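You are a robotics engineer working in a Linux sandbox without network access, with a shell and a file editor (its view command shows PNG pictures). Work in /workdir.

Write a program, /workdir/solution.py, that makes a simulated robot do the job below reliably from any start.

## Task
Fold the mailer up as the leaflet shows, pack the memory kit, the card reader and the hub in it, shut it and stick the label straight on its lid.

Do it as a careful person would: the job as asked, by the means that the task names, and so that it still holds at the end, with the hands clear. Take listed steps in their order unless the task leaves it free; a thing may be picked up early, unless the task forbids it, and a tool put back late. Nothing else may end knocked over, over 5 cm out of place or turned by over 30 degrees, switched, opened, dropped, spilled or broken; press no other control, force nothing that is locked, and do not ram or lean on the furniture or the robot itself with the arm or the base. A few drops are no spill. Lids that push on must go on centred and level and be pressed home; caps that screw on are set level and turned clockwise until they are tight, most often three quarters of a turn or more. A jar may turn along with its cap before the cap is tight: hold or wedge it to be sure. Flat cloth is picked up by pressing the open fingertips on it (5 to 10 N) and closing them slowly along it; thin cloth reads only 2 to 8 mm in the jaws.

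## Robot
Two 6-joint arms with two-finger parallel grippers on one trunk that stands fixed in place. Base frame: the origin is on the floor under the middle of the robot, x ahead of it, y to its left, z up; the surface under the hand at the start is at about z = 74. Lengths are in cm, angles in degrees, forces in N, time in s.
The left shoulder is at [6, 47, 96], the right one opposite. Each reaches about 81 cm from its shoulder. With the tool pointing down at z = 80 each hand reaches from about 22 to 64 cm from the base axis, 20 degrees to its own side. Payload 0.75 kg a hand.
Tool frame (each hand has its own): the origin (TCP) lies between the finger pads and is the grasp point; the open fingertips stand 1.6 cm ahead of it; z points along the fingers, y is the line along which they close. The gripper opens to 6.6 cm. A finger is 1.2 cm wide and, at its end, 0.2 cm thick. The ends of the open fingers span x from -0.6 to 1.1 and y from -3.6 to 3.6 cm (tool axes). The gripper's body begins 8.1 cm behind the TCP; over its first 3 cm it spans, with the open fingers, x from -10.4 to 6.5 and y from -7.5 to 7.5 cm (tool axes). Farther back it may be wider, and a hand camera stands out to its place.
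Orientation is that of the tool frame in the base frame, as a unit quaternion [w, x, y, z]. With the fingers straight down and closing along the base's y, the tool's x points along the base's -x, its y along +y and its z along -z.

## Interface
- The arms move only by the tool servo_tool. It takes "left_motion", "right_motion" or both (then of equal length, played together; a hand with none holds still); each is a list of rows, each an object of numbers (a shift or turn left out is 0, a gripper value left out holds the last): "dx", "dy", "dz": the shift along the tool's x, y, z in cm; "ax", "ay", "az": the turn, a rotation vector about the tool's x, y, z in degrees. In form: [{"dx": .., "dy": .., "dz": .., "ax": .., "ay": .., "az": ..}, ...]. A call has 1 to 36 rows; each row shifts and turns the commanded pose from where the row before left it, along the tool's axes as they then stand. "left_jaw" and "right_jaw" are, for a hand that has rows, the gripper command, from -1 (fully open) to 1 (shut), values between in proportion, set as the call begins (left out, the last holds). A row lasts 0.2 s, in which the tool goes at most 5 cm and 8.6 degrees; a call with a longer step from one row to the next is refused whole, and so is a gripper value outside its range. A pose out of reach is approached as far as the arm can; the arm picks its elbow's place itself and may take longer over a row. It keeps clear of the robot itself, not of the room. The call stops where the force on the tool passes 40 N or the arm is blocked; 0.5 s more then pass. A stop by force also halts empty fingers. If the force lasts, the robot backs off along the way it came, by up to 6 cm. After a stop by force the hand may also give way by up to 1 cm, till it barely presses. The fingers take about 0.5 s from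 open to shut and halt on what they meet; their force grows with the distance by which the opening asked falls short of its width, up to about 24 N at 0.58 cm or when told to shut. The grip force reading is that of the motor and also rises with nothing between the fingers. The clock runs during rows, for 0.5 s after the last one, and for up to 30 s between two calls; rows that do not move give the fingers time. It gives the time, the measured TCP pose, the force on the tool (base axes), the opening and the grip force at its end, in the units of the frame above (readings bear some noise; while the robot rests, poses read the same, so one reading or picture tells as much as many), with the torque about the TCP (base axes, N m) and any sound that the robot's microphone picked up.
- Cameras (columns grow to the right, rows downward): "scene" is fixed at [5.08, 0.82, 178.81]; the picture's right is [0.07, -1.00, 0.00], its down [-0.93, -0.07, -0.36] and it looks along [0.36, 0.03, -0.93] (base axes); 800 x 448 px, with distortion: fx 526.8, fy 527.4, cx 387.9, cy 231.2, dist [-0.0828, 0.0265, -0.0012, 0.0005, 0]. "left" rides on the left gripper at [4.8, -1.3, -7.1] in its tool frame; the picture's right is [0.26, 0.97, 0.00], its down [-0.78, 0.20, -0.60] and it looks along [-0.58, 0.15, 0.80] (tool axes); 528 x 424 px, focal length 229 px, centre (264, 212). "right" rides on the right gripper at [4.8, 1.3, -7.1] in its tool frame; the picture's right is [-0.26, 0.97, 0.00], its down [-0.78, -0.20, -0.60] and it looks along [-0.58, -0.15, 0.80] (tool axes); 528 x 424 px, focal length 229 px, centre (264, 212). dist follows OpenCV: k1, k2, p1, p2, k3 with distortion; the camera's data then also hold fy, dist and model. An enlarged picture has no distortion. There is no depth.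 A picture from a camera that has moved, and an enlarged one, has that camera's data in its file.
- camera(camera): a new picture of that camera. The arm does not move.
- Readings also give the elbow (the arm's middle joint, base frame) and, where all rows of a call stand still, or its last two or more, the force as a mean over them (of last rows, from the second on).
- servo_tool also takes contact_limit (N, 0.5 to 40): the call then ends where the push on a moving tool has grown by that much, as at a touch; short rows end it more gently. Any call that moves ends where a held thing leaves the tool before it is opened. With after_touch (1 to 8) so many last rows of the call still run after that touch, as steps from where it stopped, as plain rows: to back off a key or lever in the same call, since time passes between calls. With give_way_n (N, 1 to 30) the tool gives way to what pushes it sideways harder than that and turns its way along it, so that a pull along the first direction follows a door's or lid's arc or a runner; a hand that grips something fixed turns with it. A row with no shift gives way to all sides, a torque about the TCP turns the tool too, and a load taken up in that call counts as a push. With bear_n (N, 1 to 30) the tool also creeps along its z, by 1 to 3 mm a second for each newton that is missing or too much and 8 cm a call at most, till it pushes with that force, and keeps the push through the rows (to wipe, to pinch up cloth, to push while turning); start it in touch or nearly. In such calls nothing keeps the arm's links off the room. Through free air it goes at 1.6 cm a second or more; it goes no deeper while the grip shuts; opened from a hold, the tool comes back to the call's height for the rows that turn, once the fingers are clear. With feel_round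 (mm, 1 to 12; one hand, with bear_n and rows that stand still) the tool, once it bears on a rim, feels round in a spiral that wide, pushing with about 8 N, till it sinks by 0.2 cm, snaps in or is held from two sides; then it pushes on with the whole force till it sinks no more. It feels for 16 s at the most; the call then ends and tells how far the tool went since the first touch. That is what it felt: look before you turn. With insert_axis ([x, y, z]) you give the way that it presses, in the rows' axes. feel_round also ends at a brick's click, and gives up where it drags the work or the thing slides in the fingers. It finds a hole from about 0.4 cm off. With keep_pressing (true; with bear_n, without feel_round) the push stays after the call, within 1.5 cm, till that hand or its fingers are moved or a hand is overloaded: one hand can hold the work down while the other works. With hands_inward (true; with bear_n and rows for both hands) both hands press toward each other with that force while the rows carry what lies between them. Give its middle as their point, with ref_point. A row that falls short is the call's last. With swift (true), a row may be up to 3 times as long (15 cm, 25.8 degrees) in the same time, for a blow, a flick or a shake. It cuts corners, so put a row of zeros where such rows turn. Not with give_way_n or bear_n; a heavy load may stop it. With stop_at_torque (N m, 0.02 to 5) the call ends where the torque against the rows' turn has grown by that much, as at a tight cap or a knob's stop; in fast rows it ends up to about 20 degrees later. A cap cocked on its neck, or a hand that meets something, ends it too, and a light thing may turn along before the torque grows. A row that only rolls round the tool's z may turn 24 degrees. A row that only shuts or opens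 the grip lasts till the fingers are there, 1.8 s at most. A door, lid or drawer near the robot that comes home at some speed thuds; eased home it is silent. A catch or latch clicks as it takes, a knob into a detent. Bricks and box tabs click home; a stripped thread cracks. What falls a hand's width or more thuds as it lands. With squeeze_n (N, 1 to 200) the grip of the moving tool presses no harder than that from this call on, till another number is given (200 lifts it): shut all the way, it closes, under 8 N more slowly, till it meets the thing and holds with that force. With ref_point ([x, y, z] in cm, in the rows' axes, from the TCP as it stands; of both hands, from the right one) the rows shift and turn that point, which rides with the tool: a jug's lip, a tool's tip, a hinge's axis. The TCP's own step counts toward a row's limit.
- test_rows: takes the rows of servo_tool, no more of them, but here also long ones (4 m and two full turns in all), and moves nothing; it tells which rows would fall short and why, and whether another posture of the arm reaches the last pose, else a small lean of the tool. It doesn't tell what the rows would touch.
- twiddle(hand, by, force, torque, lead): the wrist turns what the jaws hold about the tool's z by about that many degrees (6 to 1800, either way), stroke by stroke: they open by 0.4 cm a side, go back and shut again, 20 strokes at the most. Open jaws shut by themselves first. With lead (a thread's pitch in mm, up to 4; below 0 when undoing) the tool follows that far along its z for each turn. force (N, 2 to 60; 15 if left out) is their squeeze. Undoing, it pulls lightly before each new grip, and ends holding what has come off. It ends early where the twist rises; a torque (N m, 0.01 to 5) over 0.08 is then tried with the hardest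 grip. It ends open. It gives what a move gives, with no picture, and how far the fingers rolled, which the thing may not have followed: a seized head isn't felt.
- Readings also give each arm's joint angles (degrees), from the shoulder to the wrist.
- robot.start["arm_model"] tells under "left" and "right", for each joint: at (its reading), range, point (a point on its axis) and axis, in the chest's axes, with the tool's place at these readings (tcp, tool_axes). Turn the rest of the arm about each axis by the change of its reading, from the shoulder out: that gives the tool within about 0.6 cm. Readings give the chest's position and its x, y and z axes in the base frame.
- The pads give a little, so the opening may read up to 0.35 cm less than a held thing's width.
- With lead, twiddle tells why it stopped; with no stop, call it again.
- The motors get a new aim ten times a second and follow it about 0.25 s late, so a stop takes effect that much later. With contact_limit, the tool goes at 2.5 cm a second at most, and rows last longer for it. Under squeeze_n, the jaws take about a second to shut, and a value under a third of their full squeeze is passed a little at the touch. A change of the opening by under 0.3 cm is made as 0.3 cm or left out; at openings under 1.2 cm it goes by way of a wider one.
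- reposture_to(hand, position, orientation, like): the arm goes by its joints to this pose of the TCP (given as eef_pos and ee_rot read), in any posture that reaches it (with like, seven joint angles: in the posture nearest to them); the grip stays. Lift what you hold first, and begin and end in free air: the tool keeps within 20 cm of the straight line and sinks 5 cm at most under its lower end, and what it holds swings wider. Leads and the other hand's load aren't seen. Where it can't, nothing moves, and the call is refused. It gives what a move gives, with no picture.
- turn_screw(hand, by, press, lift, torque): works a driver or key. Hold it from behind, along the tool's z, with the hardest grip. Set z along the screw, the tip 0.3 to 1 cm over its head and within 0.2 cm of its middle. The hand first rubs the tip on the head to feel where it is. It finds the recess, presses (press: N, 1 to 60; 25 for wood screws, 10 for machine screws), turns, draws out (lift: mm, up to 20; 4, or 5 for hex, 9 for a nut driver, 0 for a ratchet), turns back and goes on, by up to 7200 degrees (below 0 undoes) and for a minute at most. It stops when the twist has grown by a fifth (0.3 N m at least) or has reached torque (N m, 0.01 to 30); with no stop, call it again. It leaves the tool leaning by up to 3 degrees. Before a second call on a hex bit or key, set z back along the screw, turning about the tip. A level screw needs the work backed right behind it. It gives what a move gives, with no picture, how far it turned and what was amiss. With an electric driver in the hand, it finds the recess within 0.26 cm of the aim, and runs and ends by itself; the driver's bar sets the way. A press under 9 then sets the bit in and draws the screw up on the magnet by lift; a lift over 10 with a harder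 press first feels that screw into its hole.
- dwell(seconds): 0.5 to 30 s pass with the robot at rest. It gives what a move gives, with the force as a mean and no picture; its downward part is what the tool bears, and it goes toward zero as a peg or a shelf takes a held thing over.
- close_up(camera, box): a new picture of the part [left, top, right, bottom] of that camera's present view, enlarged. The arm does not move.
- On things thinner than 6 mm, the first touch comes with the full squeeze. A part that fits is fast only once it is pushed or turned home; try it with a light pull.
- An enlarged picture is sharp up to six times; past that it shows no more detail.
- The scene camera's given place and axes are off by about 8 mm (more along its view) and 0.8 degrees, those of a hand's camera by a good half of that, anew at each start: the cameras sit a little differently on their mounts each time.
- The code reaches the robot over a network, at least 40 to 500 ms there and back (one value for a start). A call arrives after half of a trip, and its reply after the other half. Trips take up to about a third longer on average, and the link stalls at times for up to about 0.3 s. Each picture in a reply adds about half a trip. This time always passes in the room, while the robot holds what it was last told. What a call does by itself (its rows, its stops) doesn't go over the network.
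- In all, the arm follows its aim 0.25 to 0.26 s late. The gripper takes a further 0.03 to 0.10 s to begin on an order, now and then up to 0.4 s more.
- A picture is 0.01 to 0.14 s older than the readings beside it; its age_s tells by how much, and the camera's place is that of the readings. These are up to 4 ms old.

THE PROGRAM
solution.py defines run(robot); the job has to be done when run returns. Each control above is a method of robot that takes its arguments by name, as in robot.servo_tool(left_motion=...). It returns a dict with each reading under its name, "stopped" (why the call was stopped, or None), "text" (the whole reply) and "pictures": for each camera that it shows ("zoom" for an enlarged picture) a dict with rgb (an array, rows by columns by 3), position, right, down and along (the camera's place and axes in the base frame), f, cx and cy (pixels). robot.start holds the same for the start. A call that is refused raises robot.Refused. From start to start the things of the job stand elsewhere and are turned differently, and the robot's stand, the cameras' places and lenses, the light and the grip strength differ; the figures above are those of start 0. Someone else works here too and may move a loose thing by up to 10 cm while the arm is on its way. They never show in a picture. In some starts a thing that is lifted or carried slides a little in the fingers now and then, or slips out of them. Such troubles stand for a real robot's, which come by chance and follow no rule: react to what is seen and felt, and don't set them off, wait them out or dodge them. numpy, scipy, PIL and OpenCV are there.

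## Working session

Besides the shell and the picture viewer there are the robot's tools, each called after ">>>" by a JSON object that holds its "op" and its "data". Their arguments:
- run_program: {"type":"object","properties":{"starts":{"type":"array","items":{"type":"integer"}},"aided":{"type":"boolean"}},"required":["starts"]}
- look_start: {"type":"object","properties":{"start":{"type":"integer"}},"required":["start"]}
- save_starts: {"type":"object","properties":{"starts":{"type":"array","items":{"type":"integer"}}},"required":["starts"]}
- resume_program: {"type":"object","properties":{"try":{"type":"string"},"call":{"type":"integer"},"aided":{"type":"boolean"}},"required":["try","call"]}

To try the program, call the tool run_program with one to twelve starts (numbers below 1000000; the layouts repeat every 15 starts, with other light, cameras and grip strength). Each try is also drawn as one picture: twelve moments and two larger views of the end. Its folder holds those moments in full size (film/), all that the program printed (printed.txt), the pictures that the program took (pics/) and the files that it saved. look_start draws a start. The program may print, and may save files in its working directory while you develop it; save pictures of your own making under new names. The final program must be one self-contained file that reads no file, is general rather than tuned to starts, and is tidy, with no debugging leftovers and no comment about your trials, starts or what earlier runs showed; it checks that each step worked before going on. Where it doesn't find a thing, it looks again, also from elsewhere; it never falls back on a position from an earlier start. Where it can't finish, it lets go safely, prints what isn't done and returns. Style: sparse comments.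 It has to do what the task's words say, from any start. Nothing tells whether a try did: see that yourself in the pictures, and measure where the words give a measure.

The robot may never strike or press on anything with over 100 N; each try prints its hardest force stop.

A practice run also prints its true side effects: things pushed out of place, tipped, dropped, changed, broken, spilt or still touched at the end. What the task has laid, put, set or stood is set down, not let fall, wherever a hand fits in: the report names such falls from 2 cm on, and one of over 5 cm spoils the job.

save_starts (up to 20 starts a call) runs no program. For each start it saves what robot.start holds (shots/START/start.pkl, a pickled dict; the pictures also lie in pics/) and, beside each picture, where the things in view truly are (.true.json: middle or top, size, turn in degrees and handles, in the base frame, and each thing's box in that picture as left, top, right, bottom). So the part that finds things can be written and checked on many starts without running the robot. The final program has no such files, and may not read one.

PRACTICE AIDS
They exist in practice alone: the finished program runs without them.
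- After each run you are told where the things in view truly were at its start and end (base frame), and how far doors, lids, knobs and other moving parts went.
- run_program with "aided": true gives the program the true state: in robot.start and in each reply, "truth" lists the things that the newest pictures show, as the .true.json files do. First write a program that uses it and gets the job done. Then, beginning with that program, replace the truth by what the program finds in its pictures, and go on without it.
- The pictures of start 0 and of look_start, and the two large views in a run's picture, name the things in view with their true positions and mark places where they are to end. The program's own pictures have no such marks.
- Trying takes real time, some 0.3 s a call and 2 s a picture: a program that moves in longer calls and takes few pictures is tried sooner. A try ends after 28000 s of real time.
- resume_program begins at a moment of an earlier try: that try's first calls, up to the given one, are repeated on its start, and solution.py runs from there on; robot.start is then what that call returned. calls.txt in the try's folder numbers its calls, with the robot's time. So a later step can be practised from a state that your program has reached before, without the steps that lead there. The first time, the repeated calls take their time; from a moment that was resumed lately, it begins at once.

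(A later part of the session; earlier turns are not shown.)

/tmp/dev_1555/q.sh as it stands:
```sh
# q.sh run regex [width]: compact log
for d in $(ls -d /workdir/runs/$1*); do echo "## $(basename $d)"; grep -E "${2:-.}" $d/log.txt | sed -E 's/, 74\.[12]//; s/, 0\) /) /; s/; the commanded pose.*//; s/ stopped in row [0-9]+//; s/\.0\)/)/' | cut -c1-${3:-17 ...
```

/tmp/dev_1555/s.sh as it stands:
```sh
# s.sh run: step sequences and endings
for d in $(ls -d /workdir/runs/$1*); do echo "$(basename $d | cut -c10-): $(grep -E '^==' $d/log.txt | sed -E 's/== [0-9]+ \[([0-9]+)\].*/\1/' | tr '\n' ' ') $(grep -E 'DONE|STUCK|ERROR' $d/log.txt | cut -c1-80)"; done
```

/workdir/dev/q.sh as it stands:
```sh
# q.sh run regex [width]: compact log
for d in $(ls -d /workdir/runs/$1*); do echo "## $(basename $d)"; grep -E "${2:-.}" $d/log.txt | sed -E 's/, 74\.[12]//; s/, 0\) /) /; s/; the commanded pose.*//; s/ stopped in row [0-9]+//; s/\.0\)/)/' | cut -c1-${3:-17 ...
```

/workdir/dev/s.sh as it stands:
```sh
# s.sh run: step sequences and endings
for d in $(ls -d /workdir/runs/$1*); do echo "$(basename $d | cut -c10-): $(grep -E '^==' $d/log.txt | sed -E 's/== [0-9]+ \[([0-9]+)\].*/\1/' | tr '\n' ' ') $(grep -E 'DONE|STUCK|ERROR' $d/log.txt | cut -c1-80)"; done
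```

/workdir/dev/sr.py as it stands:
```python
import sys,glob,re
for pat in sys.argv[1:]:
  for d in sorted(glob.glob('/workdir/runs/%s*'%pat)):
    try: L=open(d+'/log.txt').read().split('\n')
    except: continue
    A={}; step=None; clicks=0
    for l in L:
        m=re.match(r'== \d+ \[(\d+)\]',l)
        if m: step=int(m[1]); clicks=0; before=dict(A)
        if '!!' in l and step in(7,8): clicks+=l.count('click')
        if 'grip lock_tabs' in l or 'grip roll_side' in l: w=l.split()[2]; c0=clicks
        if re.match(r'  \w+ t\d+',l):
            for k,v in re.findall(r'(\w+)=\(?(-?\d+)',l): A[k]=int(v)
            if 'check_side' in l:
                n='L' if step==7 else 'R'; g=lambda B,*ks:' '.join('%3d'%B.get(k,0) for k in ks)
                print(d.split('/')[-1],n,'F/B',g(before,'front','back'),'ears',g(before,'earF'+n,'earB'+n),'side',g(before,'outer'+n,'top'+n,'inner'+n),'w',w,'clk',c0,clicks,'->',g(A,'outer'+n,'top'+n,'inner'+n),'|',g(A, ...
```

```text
truly, at the start (base frame, cm): mailer middle [37.6, 14.1, 74.1], turned -63.0 degrees; memory kit middle [42.9, 51.1, 75.2], turned -125.0 degrees; mailer inside top [38.0, 14.3, 74.3], turned -63.0 degrees; card reader middle [36.7, 55.5, 75.2], turned -125.0 degrees; hub middle [30.5, 59.9, 75.2], turned -125.0 degrees; label middle [43.3, -23.1, 81.5], turned -122.0 degrees; mailer front wall middle [30.0, 10.1, 74.1], turned to 0.0 degrees (shut 90.0, open 0.0); mailer right front ear middle [35.3, 0.1, 74.1], turned to -0.0 degrees (shut 90.0, open 0.0); mailer right outer wall middle [43.4, 2.9, 74.1], turned to -0.0 degrees (shut 90.0, open 0.0); mailer right wall top middle [45.1, -0.3, 74.1], turned to 0.0 degrees (shut 90.0, open 0.0); mailer left front ear middle [24.8, 20.3, 74.1], turned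 to -0.0 degrees (shut 90.0, open 0.0); mailer right inner wall middle [46.7, -3.4, 74.1], turned to 0.0 degrees (shut 90.0, open 0.0); mailer left outer wall middle [31.8, 25.3, 74.1], turned to -0.0 degrees (shut 90.0, open 0.0); mailer right back ear middle [50.4, 7.9, 74.1], turned to 0.0 degrees (shut 90.0, open 0.0); mailer back wall middle [45.3, 18.1, 74.1], turned to -0.0 degrees (shut 90.0, open 0.0); order tray middle [36.7, 55.5, 74.4], turned -125.0 degrees
truly, at the end (base frame, cm): mailer middle [35.8, 9.2, 74.1], turned -87.0 degrees; label middle [35.9, 8.5, 80.6], turned -87.0 degrees; mailer right wall top middle [36.3, 0.2, 80.6], turned to 93.8 degrees (shut 90.0, open 0.0); mailer left wall top middle [35.4, 18.3, 80.6], turned to 93.1 degrees (shut 90.0, open 0.0); mailer right outer wall middle [36.3, -0.1, 77.4], turned to 89.6 degrees (shut 90.0, open 0.0); mailer right lid wing middle [36.4, 1.1, 78.0], turned to 92.0 degrees (shut 90.0, open 0.0); mailer left outer wall middle [35.4, 18.6, 77.4], turned to 89.6 degrees (shut 90.0, open 0.0); mailer right inner wall middle [36.2, 0.6, 77.4], turned to 85.5 degrees (shut 90.0, open 0.0); mailer left lid wing middle [35.6, 17.3, 78.0], turned to 92.9 degrees (shut 90.0, open 0.0); mailer left inner wall middle [35.4, 17.9, 77.4], turned to 86.2 degrees (shut 90.0, open 0.0); mailer lid middle [35.9, 9.3, 80.4], turned to 91.5 degrees (shut 90.0, open 0.0); mailer front wall middle [30.4, 9.0, 77.4], turned to 89.4 degrees (shut 90.0, open 0.0); mailer back wall middle [41.2, 9.5, 77.4], turned to 91.0 degrees (shut 90.0, open 0.0); label feeder middle [47.0, -25.3, 77.7], turned -122.0 degrees; order tray middle [36.7, 55.5, 74.4], turned -125.0 degrees; main board middle [40.8, 43.5, 51.4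], turned -90.0 degrees
truly, parts that move: mailer front wall turns from 90 (shut) to 0 (open) degrees: 0 at the start, 0 to 143.4 on the way, 89.4 at the end; mailer right front ear turns from 90 (shut) to 0 (open) degrees: -0 at the start, -19.2 to 169.8 on the way, 89.5 at the end; mailer right outer wall turns from 90 (shut) to 0 (open) degrees: -0 at the start, -0.5 to 90.4 on the way, 89.6 at the end; mailer right wall top turns from 90 (shut) to 0 (open) degrees: 0 at the start, 0 to 99 on the way, 93.8 at the end; mailer left front ear turns from 90 (shut) to 0 (open) degrees: -0 at the start, -19.2 to 164.3 on the way, 89.5 at the end; mailer right inner wall turns from 90 (shut) to 0 (open) degrees: 0 at the start, 0 to 100.8 on the way, 85.5 at the end; mailer left outer wall turns from 90 (shut) to 0 (open) degrees: -0 at the start, -0.5 to 90.4 on the way, 89.6 at the end; mailer right back ear turns from 90 (shut) to 0 (open) degrees: 0 at the start, -54.6 to 160 on the way, 89.5 at the end

start 305: the program ran to its end; ended at 1460 s after 945 calls; force stops 5, the hardest at 44 N; side effects: none; picture: runs/126_start305/film.png
truly, at the start (base frame, cm): mailer middle [34.3, 8.9, 74.1], turned -129.0 degrees; memory kit middle [45.7, 40.2, 75.2], turned 146.0 degrees; mailer inside top [34.6, 8.6, 74.3], turned -129.0 degrees; card reader middle [50.0, 46.5, 75.2], turned 146.0 degrees; hub middle [54.2, 52.8, 75.2], turned 146.0 degrees; label middle [45.6, -25.8, 81.5], turned -100.0 degrees; mailer right outer wall middle [26.4, -1.0, 74.1], turned to -0.0 degrees (shut 90.0, open 0.0); mailer right wall top middle [24.2, -3.8, 74.1], turned to 0.0 degrees (shut 90.0, open 0.0); mailer right back ear middle [33.8,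 -5.3, 74.1], turned to 0.0 degrees (shut 90.0, open 0.0); mailer right front ear middle [20.5, 5.3, 74.1], turned to -0.0 degrees (shut 90.0, open 0.0); mailer right inner wall middle [22.0, -6.5, 74.1], turned to 0.0 degrees (shut 90.0, open 0.0); mailer back wall middle [41.0, 3.5, 74.1], turned to -0.0 degrees (shut 90.0, open 0.0); mailer front wall middle [27.5, 14.3, 74.1], turned to 0.0 degrees (shut 90.0, open 0.0); mailer right lid wing middle [41.0, -10.1, 74.1], turned to 0.0 degrees (shut 90.0, open 0.0); mailer lid middle [47.7, -1.8, 74.1], turned to -0.0 degrees (shut 90.0, open 0.0); mailer left outer wall middle [42.1, 18.7, 74.1], turned to -0.0 degrees (shut 90.0, open 0.0)
truly, at the end (base frame, cm): mailer middle [34.7, 10.1, 74.1], turned -90.0 degrees; hub middle [35.4, 12.2, 78.3], turned 90.0 degrees; label middle [34.6, 9.9, 81.1], turned -91.0 degrees; mailer left wall top middle [34.7, 19.1, 80.6], turned to 93.8 degrees (shut 90.0, open 0.0); mailer right wall top middle [34.7, 1.1, 80.6], turned to 93.3 degrees (shut 90.0, open 0.0); mailer left lid wing middle [34.8, 18.4, 78.5], turned to 87.9 degrees (shut 90.0, open 0.0); mailer right outer wall middle [34.7, 0.7, 77.4], turned to 89.6 degrees (shut 90.0, open 0.0); mailer left outer wall middle [34.7, 19.4, 77.4], turned to 89.6 degrees (shut 90.0, open 0.0); mailer right lid wing middle [34.9, 2.9, 78.8], turned to 114.8 degrees (shut 90.0, open 0.0); mailer left inner wall middle [34.7, 18.8, 77.4], turned to 86.7 degrees (shut 90.0, open 0.0); mailer lid middle [35.0, 10.1, 80.9], turned to 87.6 degrees (shut 90.0, open 0.0); mailer tuck flap middle [29.7, 10.1, 78.3], turned to 91.6 degrees (shut 90.0, open 0.0); mailer front wall middle [29.3, 10.1, 77.4], turned to 89.4 degrees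 (shut 90.0, open 0.0); mailer back wall middle [40.2, 10.1, 77.4], turned to 89.3 degrees (shut 90.0, open 0.0); label feeder middle [49.8, -26.5, 77.7], turned -100.0 degrees; order tray middle [50.0, 46.5, 74.4], turned 146.0 degrees
truly, parts that move: mailer right outer wall turns from 90 (shut) to 0 (open) degrees: -0 at the start, -0 to 90.4 on the way, 89.6 at the end; mailer right wall top turns from 90 (shut) to 0 (open) degrees: 0 at the start, -0.1 to 99 on the way, 93.3 at the end; mailer right back ear turns from 90 (shut) to 0 (open) degrees: 0 at the start, -56.3 to 160.2 on the way, 89.5 at the end; mailer right front ear turns from 90 (shut) to 0 (open) degrees: -0 at the start, -41 to 168.3 on the way, 89.5 at the end; mailer right inner wall turns from 90 (shut) to 0 (open) degrees: 0 at the start, -0.1 to 100.5 on the way, 86.1 at the end; mailer back wall turns from 90 (shut) to 0 (open) degrees: -0 at the start, -0 to 113.9 on the way, 89.3 at the end; mailer front wall turns from 90 (shut) to 0 (open) degrees: 0 at the start, 0 to 150.4 on the way, 89.4 at the end; mailer right lid wing turns from 90 (shut) to 0 (open) degrees: 0 at the start, 0 to 172 on the way, 114.8 at the end

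start 307: the program ran to its end; ended at 1704 s after 1010 calls; force stops 9, the hardest at 50 N; side effects: none; picture: runs/126_start307/film.png
truly, at the start (base frame, cm): mailer middle [36.1, 14.9, 74.1], turned -90.0 degrees; memory kit middle [53.7, 51.6, 75.2], turned 0.0 degrees; mailer inside top [36.5, 14.9, 74.3], turned -90.0 degrees; card reader middle [53.7, 44.0, 75.2], turned 0.0 degrees; hub middle [53.7, 36.4, 75.2], turned 0.0 degrees; label middle [38.8, -26.5, 81.5], turned -66.0 degrees; mailer left inner wall middle [36.1, 34.6, 74.1], turned to 0.0 degrees (shut 90.0, open 0.0); mailer left wall top middle [36.1, 31.1, 74.1], turned to 0.0 degrees (shut 90.0, open 0.0); order tray middle [53.7, 44.0, 74.4], turned 0.0 degrees; mailer left outer wall middle [36.1, 27.5, 74.1], turned to -0.0 degrees (shut 90.0, open 0.0); mailer left back ear middle [44.6, 26.3, 74.1], turned to 0.0 degrees (shut 90.0, open 0.0); mailer right front ear middle [27.6, 3.5, 74.1], turned to -0.0 degrees (shut 90.0, open 0.0); mailer right wall top middle [36.1, -1.3, 74.1], turned to 0.0 degrees (shut 90.0, open 0.0); mailer right outer wall middle [36.1, 2.3, 74.1], turned to -0.0 degrees (shut 90.0, open 0.0); mailer right inner wall middle [36.1, -4.8, 74.1], turned to 0.0 degrees (shut 90.0, open 0.0); mailer left front ear middle [27.6, 26.3, 74.1], turned to -0.0 degrees (shut 90.0, open 0.0)
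truly, at the end (base frame, cm): mailer middle [29.8, 8.9, 74.1], turned -89.0 degrees; label middle [38.8, -26.5, 81.5], turned -66.0 degrees; mailer right wall top middle [30.0, -0.1, 80.6], turned to 92.0 degrees (shut 90.0, open 0.0); mailer left wall top middle [29.6, 17.9, 80.6], turned to 93.7 degrees (shut 90.0, open 0.0); mailer right lid wing middle [29.5, 0.7, 80.6], turned to 89.2 degrees (shut 90.0, open 0.0); mailer left lid wing middle [29.1, 17.2, 80.6], turned to 88.6 degrees (shut 90.0, open 0.0); mailer right outer wall middle [30.0, -0.4, 77.4], turned to 89.6 degrees (shut 90.0, open 0.0); mailer left outer wall middle [29.6, 18.3, 77.4], turned to 89.6 degrees (shut 90.0, open 0.0); mailer left front ear middle [26.5, 17.9, 77.3], turned to 89.5 degrees (shut 90.0, open 0.0); mailer left inner wall middle [29.6, 17.5, 77.4], turned to 85.6 degrees (shut 90.0, open 0.0); mailer lid middle [30.3, 8.9, 82.8], turned to 64.9 degrees (shut 90.0, open 0.0); mailer tuck flap middle [25.1, 8.8, 82.1], turned to 105.1 degrees (shut 90.0, open 0.0); mailer front wall middle [24.3, 8.8, 77.4], turned to 89.3 degrees (shut 90.0, open 0.0); mailer back wall middle [35.1, 9.0, 77.4], turned to 90.8 degrees (shut 90.0, open 0.0); label feeder middle [42.7, -24.7, 77.7], turned -66.0 degrees; order tray middle [53.7, 44.0, 74.4], turned 0.0 degrees
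truly, parts that move: mailer left inner wall turns from 90 (shut) to 0 (open) degrees: 0 at the start, 0 to 100.9 on the way, 85.6 at the end; mailer left wall top turns from 90 (shut) to 0 (open) degrees: 0 at the start, 0 to 98.7 on the way, 93.7 at the end; mailer left outer wall turns from 90 (shut) to 0 (open) degrees: -0 at the start, -1.5 to 91 on the way, 89.6 at the end; mailer left back ear turns from 90 (shut) to 0 (open) degrees: 0 at the start, -78.6 to 165.1 on the way, 89.5 at the end; mailer right front ear turns from 90 (shut) to 0 (open) degrees: -0 at the start, -23.7 to 170.4 on the way, 89.5 at the end; mailer right wall top turns from 90 (shut) to 0 (open) degrees: 0 at the start, 0 to 98.1 on the way, 92 at the end; mailer right outer wall turns from 90 (shut) to 0 (open) degrees: -0 at the start, -0 to 90.4 on the way, 89.6 at the end; mailer right inner wall turns from 90 (shut) to 0 (open) degrees: 0 at the start, 0 to 105.7 on the way, 87.4 at the end

start 309: the program ran to its end; ended at 1369 s after 853 calls; force stops 0; side effects: none; picture: runs/126_start309/film.png
truly, at the start (base frame, cm): mailer middle [37.5, 1.9, 74.1], turned -61.0 degrees; memory kit middle [53.1, 40.0, 75.2], turned -151.0 degrees; mailer inside top [37.9, 2.1, 74.3], turned -61.0 degrees; card reader middle [49.4, 46.7, 75.2], turned -151.0 degrees; hub middle [45.7, 53.3, 75.2], turned -151.0 degrees; label middle [40.6, -34.0, 81.5], turned -92.0 degrees; mailer front wall middle [30.0, -2.3, 74.1], turned to 0.0 degrees (shut 90.0, open 0.0); mailer left front ear middle [24.6, 7.8, 74.1], turned to -0.0 degrees (shut 90.0, open 0.0); mailer right front ear middle [35.6, -12.2, 74.1], turned to -0.0 degrees (shut 90.0, open 0.0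); order tray middle [49.4, 46.7, 74.4], turned -151.0 degrees; mailer left outer wall middle [31.5, 12.9, 74.1], turned to -0.0 degrees (shut 90.0, open 0.0); mailer right outer wall middle [43.6, -9.1, 74.1], turned to -0.0 degrees (shut 90.0, open 0.0); mailer left wall top middle [29.7, 16.1, 74.1], turned to 0.0 degrees (shut 90.0, open 0.0); mailer back wall middle [45.1, 6.1, 74.1], turned to -0.0 degrees (shut 90.0, open 0.0); mailer right wall top middle [45.4, -12.3, 74.1], turned to 0.0 degrees (shut 90.0, open 0.0); mailer left lid wing middle [47.4, 19.5, 74.1], turned to 0.0 degrees (shut 90.0, open 0.0)
truly, at the end (base frame, cm): mailer middle [36.8, 8.9, 74.1], turned -87.0 degrees; label middle [36.6, 8.5, 80.6], turned -87.0 degrees; mailer right wall top middle [37.2, -0.1, 80.6], turned to 93.6 degrees (shut 90.0, open 0.0); mailer left wall top middle [36.3, 17.9, 80.6], turned to 93.8 degrees (shut 90.0, open 0.0); mailer right outer wall middle [37.3, -0.4, 77.4], turned to 89.6 degrees (shut 90.0, open 0.0); mailer right lid wing middle [37.3, 0.8, 78.0], turned to 90.9 degrees (shut 90.0, open 0.0); mailer left outer wall middle [36.3, 18.2, 77.4], turned to 89.6 degrees (shut 90.0, open 0.0); mailer right inner wall middle [37.2, 0.3, 77.4], turned to 85.8 degrees (shut 90.0, open 0.0); mailer left lid wing middle [36.5, 17.0, 78.0], turned to 93.3 degrees (shut 90.0, open 0.0); mailer left inner wall middle [36.3, 17.5, 77.4], turned to 85.5 degrees (shut 90.0, open 0.0); mailer lid middle [36.8, 8.9, 80.4], turned to 91.5 degrees (shut 90.0, open 0.0); mailer front wall middle [31.3, 8.6, 77.4], turned to 89.4 degrees (shut 90.0, open 0.0); mailer back wall middle [42.1, 9.2, 77.4], turned to 91.0 degrees (shut 90.0, open 0.0); label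 feeder middle [44.9, -34.1, 77.7], turned -92.0 degrees; order tray middle [49.4, 46.7, 74.4], turned -151.0 degrees
truly, parts that move: mailer front wall turns from 90 (shut) to 0 (open) degrees: 0 at the start, 0 to 145.7 on the way, 89.4 at the end; mailer left front ear turns from 90 (shut) to 0 (open) degrees: -0 at the start, -25 to 165.4 on the way, 89.5 at the end; mailer right front ear turns from 90 (shut) to 0 (open) degrees: -0 at the start, -25 to 172 on the way, 89.5 at the end; mailer left outer wall turns from 90 (shut) to 0 (open) degrees: -0 at the start, -0 to 90.4 on the way, 89.6 at the end; mailer right outer wall turns from 90 (shut) to 0 (open) degrees: -0 at the start, -0 to 90.4 on the way, 89.6 at the end; mailer left wall top turns from 90 (shut) to 0 (open) degrees: 0 at the start, 0 to 99.3 on the way, 93.8 at the end; mailer back wall turns from 90 (shut) to 0 (open) degrees: -0 at the start, -0 to 110 on the way, 91 at the end; mailer right wall top turns from 90 (shut) to 0 (open) degrees: 0 at the start, -0.1 to 98.4 on the way, 93.6 at the end

start 312: the program ran to its end; ended at 1354 s after 824 calls; force stops 0; side effects: none; picture: runs/126_start312/film.png
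truly, at the start (base frame, cm): mailer middle [38.7, 5.8, 74.1], turned -56.0 degrees; memory kit middle [45.8, 43.3, 75.2], turned -101.0 degrees; mailer inside top [39.1, 6.0, 74.3], turned -56.0 degrees; card reader middle [38.3, 44.7, 75.2], turned -101.0 degrees; hub middle [30.9, 46.2, 75.2], turned -101.0 degrees; label middle [45.8, -33.6, 81.5], turned -78.0 degrees; mailer front wall middle [31.6, 1.0, 74.1], turned to 0.0 degrees (shut 90.0, open 0.0); mailer left front ear middle [25.3, 10.4, 74.1], turned to -0.0 degrees (shut 90.0, open 0.0); mailer right front ear middle [38.1, -8.4, 74.1], turned to -0.0 degrees (shut 90.0, open 0.0); mailer left outer wall middle [31.6, 16.2, 74.1], turned to -0.0 degrees (shut 90.0, open 0.0); mailer right outer wall middle [45.8, -4.6, 74.1], turned to -0.0 degrees (shut 90.0, open 0.0); mailer left wall top middle [29.6, 19.2, 74.1], turned to 0.0 degrees (shut 90.0, open 0.0); mailer back wall middle [45.9, 10.7, 74.1], turned to -0.0 degrees (shut 90.0, open 0.0); mailer right wall top middle [47.9, -7.6, 74.1], turned to 0.0 degrees (shut 90.0, open 0.0); mailer left inner wall middle [27.6, 22.1, 74.1], turned to 0.0 degrees (shut 90.0, open 0.0); mailer left back ear middle [39.3, 20.0, 74.1], turned to 0.0 degrees (shut 90.0, open 0.0)
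truly, at the end (base frame, cm): mailer middle [34.8, 9.0, 74.1], turned -89.0 degrees; label middle [34.8, 7.9, 80.6], turned -89.0 degrees; mailer right wall top middle [35.0, -0.1, 80.6], turned to 93.8 degrees (shut 90.0, open 0.0); mailer left wall top middle [34.7, 18.0, 80.6], turned to 93.9 degrees (shut 90.0, open 0.0); mailer right outer wall middle [35.0, -0.4, 77.4], turned to 89.6 degrees (shut 90.0, open 0.0); mailer left outer wall middle [34.7, 18.3, 77.4], turned to 89.6 degrees (shut 90.0, open 0.0); mailer right lid wing middle [35.1, 0.8, 78.0], turned to 90.8 degrees (shut 90.0, open 0.0); mailer left lid wing middle [34.8, 17.1, 78.0], turned to 92.2 degrees (shut 90.0, open 0.0); mailer right inner wall middle [35.0, 0.3, 77.4], turned to 85.5 degrees (shut 90.0, open 0.0); mailer left inner wall middle [34.7, 17.6, 77.4], turned to 85.5 degrees (shut 90.0, open 0.0); mailer lid middle [34.9, 9.0, 80.4], turned to 91.5 degrees (shut 90.0, open 0.0); mailer front wall middle [29.4, 8.9, 77.4], turned to 89.4 degrees (shut 90.0, open 0.0); mailer back wall middle [40.2, 9.1, 77.4], turned to 91.0 degrees (shut 90.0, open 0.0); order tray middle [38.3, 44.7, 74.4], turned -101.0 degrees; label feeder middle [50.0, -32.7, 77.7], turned -78.0 degrees
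truly, parts that move: mailer front wall turns from 90 (shut) to 0 (open) degrees: 0 at the start, 0 to 144.8 on the way, 89.4 at the end; mailer left front ear turns from 90 (shut) to 0 (open) degrees: -0 at the start, -22.9 to 169 on the way, 89.5 at the end; mailer right front ear turns from 90 (shut) to 0 (open) degrees: -0 at the start, -22.9 to 168.8 on the way, 89.5 at the end; mailer left outer wall turns from 90 (shut) to 0 (open) degrees: -0 at the start, -1.4 to 90.5 on the way, 89.6 at the end; mailer right outer wall turns from 90 (shut) to 0 (open) degrees: -0 at the start, -0 to 90.4 on the way, 89.6 at the end; mailer left wall top turns from 90 (shut) to 0 (open) degrees: 0 at the start, -0.5 to 99.5 on the way, 93.9 at the end; mailer back wall turns from 90 (shut) to 0 (open) degrees: -0 at the start, -0 to 112.9 on the way, 91 at the end; mailer right wall top turns from 90 (shut) to 0 (open) degrees: 0 at the start, 0 to 98.8 on the way, 93.8 at the end

start 313: the program ran to its end; ended at 1321 s after 898 calls; force stops 0; side effects: none; picture: runs/126_start313/film.png
truly, at the start (base frame, cm): mailer middle [41.7, 14.4, 74.1], turned -57.0 degrees; memory kit middle [61.6, 52.7, 75.2], turned -75.0 degrees; mailer inside top [42.0, 14.6, 74.3], turned -57.0 degrees; card reader middle [54.3, 50.7, 75.2], turned -75.0 degrees; hub middle [46.9, 48.8, 75.2], turned -75.0 degrees; label middle [39.1, -28.4, 81.5], turned -52.0 degrees; mailer front wall middle [34.5, 9.7, 74.1], turned to 0.0 degrees (shut 90.0, open 0.0); mailer right front ear middle [40.8, 0.2, 74.1], turned to -0.0 degrees (shut 90.0, open 0.0); mailer left front ear middle [28.3, 19.3, 74.1], turned to -0.0 degrees (shut 90.0, open 0.0); mailer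 right outer wall middle [48.6, 3.9, 74.1], turned to -0.0 degrees (shut 90.0, open 0.0); mailer right wall top middle [50.5, 0.9, 74.1], turned to 0.0 degrees (shut 90.0, open 0.0); mailer left outer wall middle [34.8, 25.0, 74.1], turned to -0.0 degrees (shut 90.0, open 0.0); mailer left back ear middle [42.6, 28.6, 74.1], turned to 0.0 degrees (shut 90.0, open 0.0); mailer left inner wall middle [30.9, 30.9, 74.1], turned to 0.0 degrees (shut 90.0, open 0.0); mailer left wall top middle [32.9, 28.0, 74.1], turned to 0.0 degrees (shut 90.0, open 0.0); mailer left lid wing middle [50.3, 32.6, 74.1], turned to 0.0 degrees (shut 90.0, open 0.0)
truly, at the end (base frame, cm): mailer middle [35.1, 9.5, 74.1], turned -88.0 degrees; label middle [35.2, 8.7, 80.6], turned -88.0 degrees; mailer right wall top middle [35.4, 0.5, 80.6], turned to 93.7 degrees (shut 90.0, open 0.0); mailer left wall top middle [34.7, 18.5, 80.6], turned to 94.6 degrees (shut 90.0, open 0.0); mailer right outer wall middle [35.4, 0.2, 77.4], turned to 89.6 degrees (shut 90.0, open 0.0); mailer right lid wing middle [35.5, 1.4, 78.0], turned to 91.0 degrees (shut 90.0, open 0.0); mailer right inner wall middle [35.3, 0.9, 77.4], turned to 85.6 degrees (shut 90.0, open 0.0); mailer left outer wall middle [34.7, 18.8, 77.4], turned to 89.6 degrees (shut 90.0, open 0.0); mailer left lid wing middle [34.9, 17.7, 78.0], turned to 90.8 degrees (shut 90.0, open 0.0); mailer left inner wall middle [34.8, 18.1, 77.4], turned to 84.7 degrees (shut 90.0, open 0.0); mailer lid middle [35.1, 9.5, 80.4], turned to 91.5 degrees (shut 90.0, open 0.0); mailer front wall middle [29.6, 9.3, 77.4], turned to 89.4 degrees (shut 90.0, open 0.0); mailer back wall middle [40.4, 9.7, 77.4], turned to 91.0 degrees (shut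 90.0, open 0.0); label feeder middle [42.5, -25.8, 77.7], turned -52.0 degrees; order tray middle [54.7, 50.8, 74.4], turned -75.0 degrees
truly, parts that move: mailer front wall turns from 90 (shut) to 0 (open) degrees: 0 at the start, 0 to 140.8 on the way, 89.4 at the end; mailer right front ear turns from 90 (shut) to 0 (open) degrees: -0 at the start, -12.1 to 168.7 on the way, 89.5 at the end; mailer left front ear turns from 90 (shut) to 0 (open) degrees: -0 at the start, -12.1 to 165.5 on the way, 89.5 at the end; mailer right outer wall turns from 90 (shut) to 0 (open) degrees: -0 at the start, -0 to 90.4 on the way, 89.6 at the end; mailer right wall top turns from 90 (shut) to 0 (open) degrees: 0 at the start, 0 to 98.4 on the way, 93.7 at the end; mailer left outer wall turns from 90 (shut) to 0 (open) degrees: -0 at the start, -0 to 90.4 on the way, 89.6 at the end; mailer left back ear turns from 90 (shut) to 0 (open) degrees: 0 at the start, -78.3 to 164.9 on the way, 89.5 at the end; mailer left inner wall turns from 90 (shut) to 0 (open) degrees: 0 at the start, 0 to 99.1 on the way, 84.7 at the end
```

```bash
cd /workdir/dev; sh s.sh 126; python sr.py 126; sh q.sh 126_start180 . 230 | sed -n '/\[7\]/,$p' | head -70
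```

```text
153: 0 0 1 1 2 2 3 4 5 6 7 7 7 8 8 8 9 10 11 12 13 14 15 15 15 16  DONE t1667
180: 0 0 1 1 2 2 3 4 5 6 7 7 7 7 7 7 7 7 7  STUCK locking the left side wall did not work
300: 0 0 0 1 1 2 3 4 5 6 7 7 7 8 8 8 8 9 10 11 12 13 14 15 15 15 16  DONE t1511
301: 0 0 1 1 2 3 4 5 6 7 7 7 8 8 8 9 10 11 12 13 14 15 15 15 16  DONE t1334
302: 0 0 1 1 2 3 4 5 6 7 7 7 8 8 8 9 10 11 12 13 14 15 15 15 16  DONE t1242
303: 0 0 0 1 1 2 3 4 5 6 7 7 7 8 8 8 9 10 11 12 13 14 15 15 15 16  DONE t1375
304: 0 0 1 1 2 2 3 4 5 6 7 7 7 7 8 8 8 9 10 11 12 13 14 15 15 15 16  DONE t1573
305: 0 0 1 1 2 3 4 5 6 7 7 7 8 8 8 9 10 11 12 9 9 9 9 13 14 15 15 15 16  DONE t1460
307: 0 0 0 1 1 2 2 3 4 5 6 7 7 7 8 8 8 9 10 11 12 13 14 15 15 15 15 15 15 15 15 15 15 15  STUCK shutting the lid did not work
309: 0 0 1 1 2 3 4 5 6 7 7 7 8 8 8 9 10 11 12 13 14 15 15 15 15 16  DONE t1368
312: 0 0 1 1 2 3 4 5 6 7 7 7 8 8 8 9 10 11 12 13 14 15 15 15 16  DONE t1354
313: 0 0 1 1 2 3 4 5 6 7 7 7 8 8 8 9 10 11 12 13 14 14 15 15 15 16  DONE t1321
126_start153 L F/B  85  91 ears  92  92 side  35   1  22 w 1.80 clk 0 2 ->  90  84  96 |  88  89  90  90
126_start153 R F/B  88  89 ears  96  90 side  33   1  17 w 1.73 clk 0 2 ->  90  81  98 |  89  89  90  86
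126_start180 L F/B  86  91 ears  92  91 side  34   1  20 w 1.85 clk 0 0 ->  90  82  97 |  88  89  90  90
126_start180 L F/B  88  89 ears  90  90 side  90  82  97 w 0.90 clk 0 0 ->  90  86  93 |  88  89  90  90
126_start180 L F/B  88  89 ears  90  90 side  90  86  93 w 0.88 clk 0 0 ->  90  88  91 |  89  89  90  90
126_start180 L F/B  89  89 ears  90  90 side  90  88  91 w 0.90 clk 0 0 ->  90  90  89 |  88  89  90  90
126_start180 L F/B  88  89 ears  90  90 side  90  90  89 w 0.88 clk 0 0 ->  90  91  88 |  89  89  90  90
126_start180 L F/B  89  89 ears  90  90 side  90  91  88 w 0.90 clk 0 0 ->  90  92  87 |  89  89  90  90
126_start180 L F/B  89  89 ears  90  90 side  90  92  87 w 0.88 clk 0 0 ->  90  93  87 |  89  89  90  90
126_start300 L F/B  85  91 ears  93  89 side  33   1  15 w 1.84 clk 0 2 ->  90  82  97 |  88  89  90  90
126_start300 R F/B  88  89 ears  95  89 side  32   1  18 w 1.76 clk 0 0 ->  90  77 102 |  88  87  90  85
126_start300 R F/B  88  87 ears  90  85 side  90  77 102 w 0.90 clk 2 2 ->  90  83  98 |  89  89  90  85
126_start301 L F/B  85  91 ears  96  90 side  33   1  18 w 1.84 clk 0 2 ->  90  82  97 |  88  88  90  90
126_start301 R F/B  88  88 ears  95  89 side  32   1  21 w 1.75 clk 0 2 ->  90  81  98 |  89  90  90  85
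126_start302 L F/B  85  91 ears  91  90 side  32   1  20 w 1.83 clk 0 2 ->  90  82  97 |  88  91  90  90
126_start302 R F/B  88  91 ears  94  87 side  33   1  20 w 1.94 clk 0 2 ->  90  83  96 |  89  91  90  90
126_start303 L F/B  85  90 ears  92  89 side  35   1  19 w 1.80 clk 0 2 ->  90  83  96 |  88  88  90  90
126_start303 R F/B  88  88 ears  95  89 side  34   3  19 w 1.66 clk 0 2 ->  90  81  98 |  89  89  90  87
126_start304 L F/B  86  90 ears  90  91 side  33   1  23 w 1.89 clk 0 0 ->  90  79 100 |  86  90  90  90
126_start304 L F/B  86  90 ears  90  90 side  90  79 100 w 0.89 clk 2 2 ->  90  82  99 |  88  90  90  90
126_start304 R F/B  88  90 ears  94  88 side  33   1  22 w 1.76 clk 0 2 ->  90  80  99 |  89  89  90  90
126_start305 L F/B  86  89 ears  92  88 side  32   1  16 w 1.87 clk 0 2 ->  90  82  98 |  88  89  90  90
126_start305 R F/B  88  89 ears  92  87 side  33   1  20 w 1.77 clk 0 2 ->  90  80  99 |  89  89  90  85
126_start307 L F/B  86  86 ears  91  90 side  33   1  18 w 1.91 clk 0 2 ->  90  80  99 |  88  88  90  90
126_start307 R F/B  88  88 ears  94  90 side  32   1  20 w 1.68 clk 0 2 ->  90  81  98 |  89  89  90  85
126_start309 L F/B  86  90 ears  90  89 side  33   1  17 w 1.92 clk 0 2 ->  90  83  97 |  88  90  90  90
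126_start309 R F/B  88  90 ears  95  88 side  34   1  20 w 1.84 clk 0 2 ->  90  84  96 |  89  90  90  90
126_start312 L F/B  86  90 ears  93  90 side  33   1  16 w 1.82 clk 0 2 ->  90  82  97 |  88  88  90  90
126_start312 R F/B  88  88 ears  92  90 side  35   1  20 w 1.73 clk 0 2 ->  90  82  97 |  89  89  90  87
126_start313 L F/B  84  90 ears  90  89 side  32   1  14 w 1.82 clk 0 2 ->  90  82  98 |  88  89  90  90
126_start313 R F/B  88  89 ears  91  88 side  32   1  19 w 1.67 clk 0 2 ->  90  81  98 |  89  89  90  90
== 11 [7] locking the left side wall call 330 t602
   feel left -0.03
  side_wall t643 (38.3, 2.1, -91) d(0.2 -0.2 -0.3) innerL=19 earFL=92(82) earBL=91(83)
== 12 [7] locking the left side wall call 352 t643
  side_wall t666 (38.3, 2.1, -91) d(0.2 -0.2 -0.3) outerL=(34) topL=1(-3) innerL=20 earFL=92(82) earBL=91(83)
== 13 [7] locking the left side wall call 366 t666
    . roll_side 164 (38.4, 2.2, -90) earFR=81 outerL=90 topL=52 innerL=41 | l[-7.1 -1.1  7.1][ 0.8 -1.1 -0.6][3 7 1] r[ 4.2 -0.6  0.3][-0.1  0.   0. ][ 6 -1 26]
    . roll_side 181 (38.4, 2.2, -90) topL=70 earBL=95 | l[-7.6 -1.1  6.5][ 0.  -1.1 -0.8][-3  3  7] r[ 4.2 -0.5  0.3][-0.1  0.1  0. ][ 4 -3 26]
    . roll_side 200 (38.4, 2.2, -90) topL=93 innerL=37 | l[-7.5 -1.   5.8][ 0.  -1.  -0.9][-5 -2  1] r[ 4.2 -0.5  0.3][-0.1  0.1  0. ][ 5 -2 27]
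    . roll_side 220 (38.4, 2.2, -90) topL=97 innerL=44 | l[-7.3 -0.8  5. ][-0.  -0.8 -0.8][-10  -6   8] r[ 4.2 -0.5  0.3][-0.1  0.1  0. ][ 5 -3 26]
    . roll_side 235 (38.4, 2.2, -90) innerL=48 | l[-7.2 -0.7  4.5][-0.  -0.7 -0.5][-10  -6   8] r[ 4.2 -0.5  0.3][-0.1  0.1  0. ][ 5 -3 26]
    . roll_side 244 (38.4, 2.2, -90) innerL=54 | l[-7.2 -0.4  4. ][-0.1 -0.4 -0.2][-9 -7  6] r[ 4.2 -0.5  0.3][-0.1  0.1  0. ][ 6 -3 26]
  !! 389 roll_side (left hand): the held thing left the tool
    . roll_side 252 (38.4, 2.1, -91) innerL=57 | l[-7.1  0.   3.6][0.1 0.  0.7][-9 -7  6] r[ 4.4 -0.6  0.3][ 0.1  0.  -0. ][-3  2 14]
    . roll_side 261 (38.4, 2.0, -91) innerL=62 | l[-7.4  0.2  3.5][0.3 0.2 1.1][4 2 4] r[ 4.5 -0.6  0.3][0.1 0.  0. ][-7  5 16]
    . roll_side 270 (38.4, 2.0, -91) topL=95 innerL=68 | l[-7.9  0.2  3.5][0.6 0.2 1.5][3 2 5] r[ 4.5 -0.6  0.3][ 0.2 -0.   0. ][-6  5 16]
    . lock_tabs (38.4, 2.0, -91) | l[-7.9  0.2  3.5][0.5 0.2 1.5][5 0 7] r[ 4.5 -0.6  0.3][0.1 0.  0. ][-6  5 15]
   grip lock_tabs 1.85 [0.5 0.2 1.5]
    . lock_tabs (38.4, 2.0, -91) topL=81 innerL=87 | l[-8.6  0.2  3.4][0.4 0.2 1.1][6 4 1] r[ 4.5 -0.6  0.3][ 0.2 -0.   0. ][-5  4 16]
    . lock_tabs (38.4, 2.0, -91) topL=77 innerL=92 | l[-8.5  0.3  3.4][0.5 0.3 1.9][-13 -11  25] r[ 4.5 -0.6  0.3][0.2 0.  0. ][-4  3 14]
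    . lock_tabs (38.4, 1.9, -91) topL=67 innerL=109 | l[-8.6  0.3  3.4][0.3 0.2 1. ][2 2 0] r[ 4.5 -0.6  0.3][ 0.2 -0.   0. ][-1  1 17]
    . lock_tabs (38.4, 1.9, -91) topL=82 innerL=98 | l[-8.8  0.5  2.7][0.2 0.5 1.2][-7 -6 21] r[ 4.5 -0.6  0.3][0.2 0.  0. ][-4  2 16]
    . lock_tabs (38.2, 2.1, -91) | l[-8.7  0.2  2.3][0.2 0.2 0. ][12  7 -5] r[ 4.3 -0.9  0.3][ 0.  -0.3  0. ][-4  1 16]
    . lock_tabs (38.0, 2.2, -91) | l[-9.   0.1  2.3][-0.1  0.1  0.8][-14 -13  26] r[ 4.2 -1.   0.3][-0.1 -0.4 -0. ][-4  1 15]
    . lock_tabs (38.1, 2.2, -91) | l[-9.1  0.   2.3][-0.  -0.  -0.1][  1   2 -10] r[ 4.3 -1.   0.3][-0.  -0.4 -0. ][-1  0 17]
    . lock_tabs (38.1, 2.2, -91) | l[-8.7  0.3  3. ][0.3 0.2 0.6][ 0  0 -4] r[ 4.3 -1.   0.3][-0.  -0.4 -0. ][-3  1 17]
    . lock_tabs (38.1, 2.2, -91) | l[-8.8  1.5  9.9][0.2 0.2 0.6][-1 -1 -4] r[ 4.3 -1.   0.3][-0.  -0.4 -0. ][-3  1 17]
  check_side t754 (38.1, 2.1, -91) d(0.1 -0.2 -0.3) front=(88) back=(89) outerL=90 topL=82(89) innerL=97(92) earFL=90 earBL=90
== 14 [7] locking the left side wall call 432 t754
    . roll_side 200 (38.4, 2.3, -92) | l[-7.6 -0.9  5.4][-0.1 -0.9 -1.3][-5 -2 -4] r[ 4.2 -0.5  0.3][-0.1  0.1 -0. ][ 3  0 24]
    . roll_side 220 (38.4, 2.3, -92) | l[-7.5 -0.9  4.6][-0.2 -0.9 -1.3][-7 -5  2] r[ 4.2 -0.5  0.3][-0.1  0.1 -0. ][ 2 -1 23]
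    . roll_side 235 (38.4, 2.3, -92) | l[-7.3 -0.7  4.1][-0.1 -0.7 -0.8][-9 -5  3] r[ 4.2 -0.5  0.3][-0.1  0.1 -0. ][ 2 -1 23]
    . roll_side 244 (38.4, 2.3, -92) | l[-7.4 -0.4  3.7][-0.2 -0.4 -0.5][-8 -5  2] r[ 4.2 -0.5  0.3][-0.1  0.1 -0. ][ 2 -1 23]
    . roll_side 252 (38.4, 2.3, -92) | l[-7.4 -0.1  2.6][-0.2 -0.1 -0.3][-6 -4  3] r[ 4.2 -0.5  0.3][-0.1  0.1 -0. ][ 2 -1 24]
    . roll_side 261 (38.4, 2.3, -92) | l[-7.9 -0.2  1.8][-0.2 -0.2 -0.5][ 7  6 -4] r[ 4.2 -0.5  0.3][-0.1  0.1 -0. ][ 2  0 22]
    . roll_side 270 (38.4, 2.3, -92) | l[-8.6 -0.1  1.6][-0.1 -0.1 -0.4][ 6  5 -1] r[ 4.2 -0.5  0.3][-0.1  0.1 -0. ][ 3  0 24]
    . lock_tabs (38.4, 2.3, -92) | l[-8.6 -0.   1.6][-0.2 -0.  -0.3][6 4 0] r[ 4.2 -0.5  0.3][-0.1  0.1 -0. ][ 1 -1 24]
   grip lock_tabs 0.90 [-0.2 -0.  -0.3]
    . lock_tabs (38.4, 2.3, -92) | l[-8.9 -0.   1.6][ 0.  -0.  -0.2][11  8  9] r[ 4.2 -0.5  0.3][-0.1  0.1 -0. ][ 1  0 22]
    . lock_tabs (38.4, 2.3, -92) | l[-9.1  0.1  1.4][-0.2  0.1 -0.1][-6 -5 21] r[ 4.2 -0.5  0.3][-0.1  0.1 -0. ][ 1 -1 22]
    . lock_tabs (38.4, 2.3, -92) | l[-8.9 -0.   1.3][ 0.  -0.  -0.4][14 11  5] r[ 4.1 -0.5  0.3][-0.2  0.1  0. ][ 2 -1 24]
    . lock_tabs (38.4, 2.4, -92) | l[-9.2  0.1  1.2][-0.2  0.  -0.3][-7 -5 21] r[ 4.1 -0.5  0.3][-0.2  0.1  0. ][-2  1 21]
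    . lock_tabs (38.4, 2.4, -92) | l[-9.   0.   1.1][-0.1  0.  -0.7][15 11  5] r[ 4.1 -0.5  0.3][-0.2  0.1  0. ][ 0  0 22]
    . lock_tabs (38.3, 2.4, -92) | l[-9.3  0.   1. ][-0.3 -0.  -0.6][-6 -3 16] r[ 4.1 -0.6  0.3][-0.3  0.   0. ][-1  0 22]
    . lock_tabs (38.3, 2.4, -92) | l[-9.2 -0.   1. ][ 0. -0.  0.][ 3  0 10] r[ 4.1 -0.6  0.3][-0.3  0.   0. ][ 1  0 22]
    . lock_tabs (38.3, 2.4, -92) | l[-9.4  0.1  0.8][-0.1  0.1 -0.1][1 1 2] r[ 4.  -0.6  0.3][-0.3  0.   0. ][ 1 -1 23]
    . lock_tabs (38.3, 2.4, -92) | l[-9.3  1.4  7.8][-0.   0.2 -0.1][ 1 -1 -5] r[ 4.  -0.6  0.3][-0.3  0.   0. ][ 1  0 23]
  check_side t834 (38.4, 2.5, -92) d(0.1 -0.3 0.2) front=88 back=(89) outerL=90 topL=86 innerL=93 earFL=90 earBL=90
== 15 [7] locking the left side wall call 492 t834
    . roll_side 200 (38.4, 2.4, -92) | l[-7.4 -1.3  5.5][ 0.1 -1.3 -1.2][-3 -2 -2] r[ 4.2 -0.6  0.3][-0.1 -0.   0. ][-2  3 24]
    . roll_side 220 (38.4, 2.4, -92) | l[-7.3 -1.3  4.6][-0.  -1.3 -1.3][-7 -5  2] r[ 4.2 -0.6  0.3][-0.1 -0.   0. ][-2  1 24]
    . roll_side 235 (38.4, 2.4, -92) | l[-7.1 -1.   4. ][ 0.1 -1.  -0.9][-8 -5  3] r[ 4.2 -0.6  0.3][-0.1 -0.   0. ][ 0  2 25]
    . roll_side 244 (38.4, 2.4, -92) | l[-7.2 -0.6  3.6][ 0.  -0.6 -0.6][-8 -5  2] r[ 4.2 -0.6  0.3][-0.1 -0.   0. ][-1  1 24]
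    . roll_side 252 (38.4, 2.4, -92) | l[-7.1 -0.3  2.4][ 0.  -0.3 -0.5][-7 -6  3] r[ 4.2 -0.6  0.3][-0.1 -0.   0. ][-1  1 23]
    . roll_side 261 (38.4, 2.4, -92) | l[-7.8 -0.5  1.7][-0.1 -0.5 -0.7][ 8  5 -5] r[ 4.2 -0.6  0.3][-0.1 -0.   0. ][ 0  1 24]
    . roll_side 270 (38.4, 2.4, -92) | l[-8.3 -0.5  1.6][ 0.1 -0.5 -0.4][ 9  6 -5] r[ 4.2 -0.6  0.3][-0.1 -0.   0. ][-1  2 24]
    . lock_tabs (38.4, 2.4, -92) | l[-8.4 -0.5  1.5][ 0.  -0.5 -0.4][7 5 0] r[ 4.2 -0.6  0.3][-0.1 -0.   0. ][ 1  1 24]
   grip lock_tabs 0.88 [ 0.  -0.5 -0.4]
    . lock_tabs (38.4, 2.4, -92) | l[-8.7 -0.5  1.5][ 0.2 -0.5 -0.3][12  7  7] r[ 4.2 -0.6  0.3][-0.1 -0.   0. ][-1  1 23]
    . lock_tabs (38.4, 2.4, -92) | l[-8.9 -0.5  1.3][ 0.  -0.5 -0.2][-6 -6 22] r[ 4.2 -0.6  0.3][-0.1 -0.   0. ][-1  1 23]
    . lock_tabs (38.4, 2.4, -92) | l[-8.7 -0.5  1.2][ 0.2 -0.5 -0.5][16 11  3] r[ 4.2 -0.6  0.3][-0.1 -0.   0. ][ 0  0 25]
    . lock_tabs (38.3, 2.5, -92) | l[-9.  -0.5  1.1][-0.  -0.5 -0.4][-6 -4 19] r[ 4.1 -0.7  0.3][-0.2 -0.1  0. ][-3  1 22]
    . lock_tabs (38.3, 2.5, -92) | l[-8.8 -0.5  1. ][ 0.1 -0.5 -0.7][15 11  2] r[ 4.  -0.8  0.3][-0.3 -0.2  0. ][ 0  0 23]
    . lock_tabs (38.2, 2.6, -92) | l[-9.1 -0.5  0.9][-0.2 -0.5 -0.6][-5 -4 16] r[ 4.  -0.8  0.3][-0.3 -0.2 -0. ][-1  0 21]
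    . lock_tabs (38.2, 2.6, -92) | l[-9.1 -0.5  0.9][-0.  -0.  -0.1][0 2 6] r[ 4.  -0.8  0.3][-0.3 -0.2 -0. ][ 1 -1 23]
    . lock_tabs (38.2, 2.6, -92) | l[-9.  -0.6  0.8][ 0.1 -0.  -0.1][2 1 2] r[ 4.  -0.8  0.3][-0.3 -0.2 -0. ][ 1  0 22]
    . lock_tabs (38.2, 2.6, -92) | l[-9.   0.4  7.8][ 0.1 -0.3 -0.2][-1 -1 -4] r[ 4.  -0.8  0.3][-0.3 -0.2 -0. ][ 0  1 23]
  check_side t913 (38.1, 2.5, -92) d(0.2 -0.2 -0.3) front=(89) back=(89) outerL=90 topL=88 innerL=91 earFL=90 earBL=90
== 16 [7] locking the left side wall call 555 t913
    . roll_side 200 (38.5, 2.7, -93) | l[-7.6 -0.7  5.5][-0.1 -0.7 -1.3][-4 -2 -2] r[ 4.2 -0.5  0.3][-0.1  0.1  0. ][-1  2 22]
```

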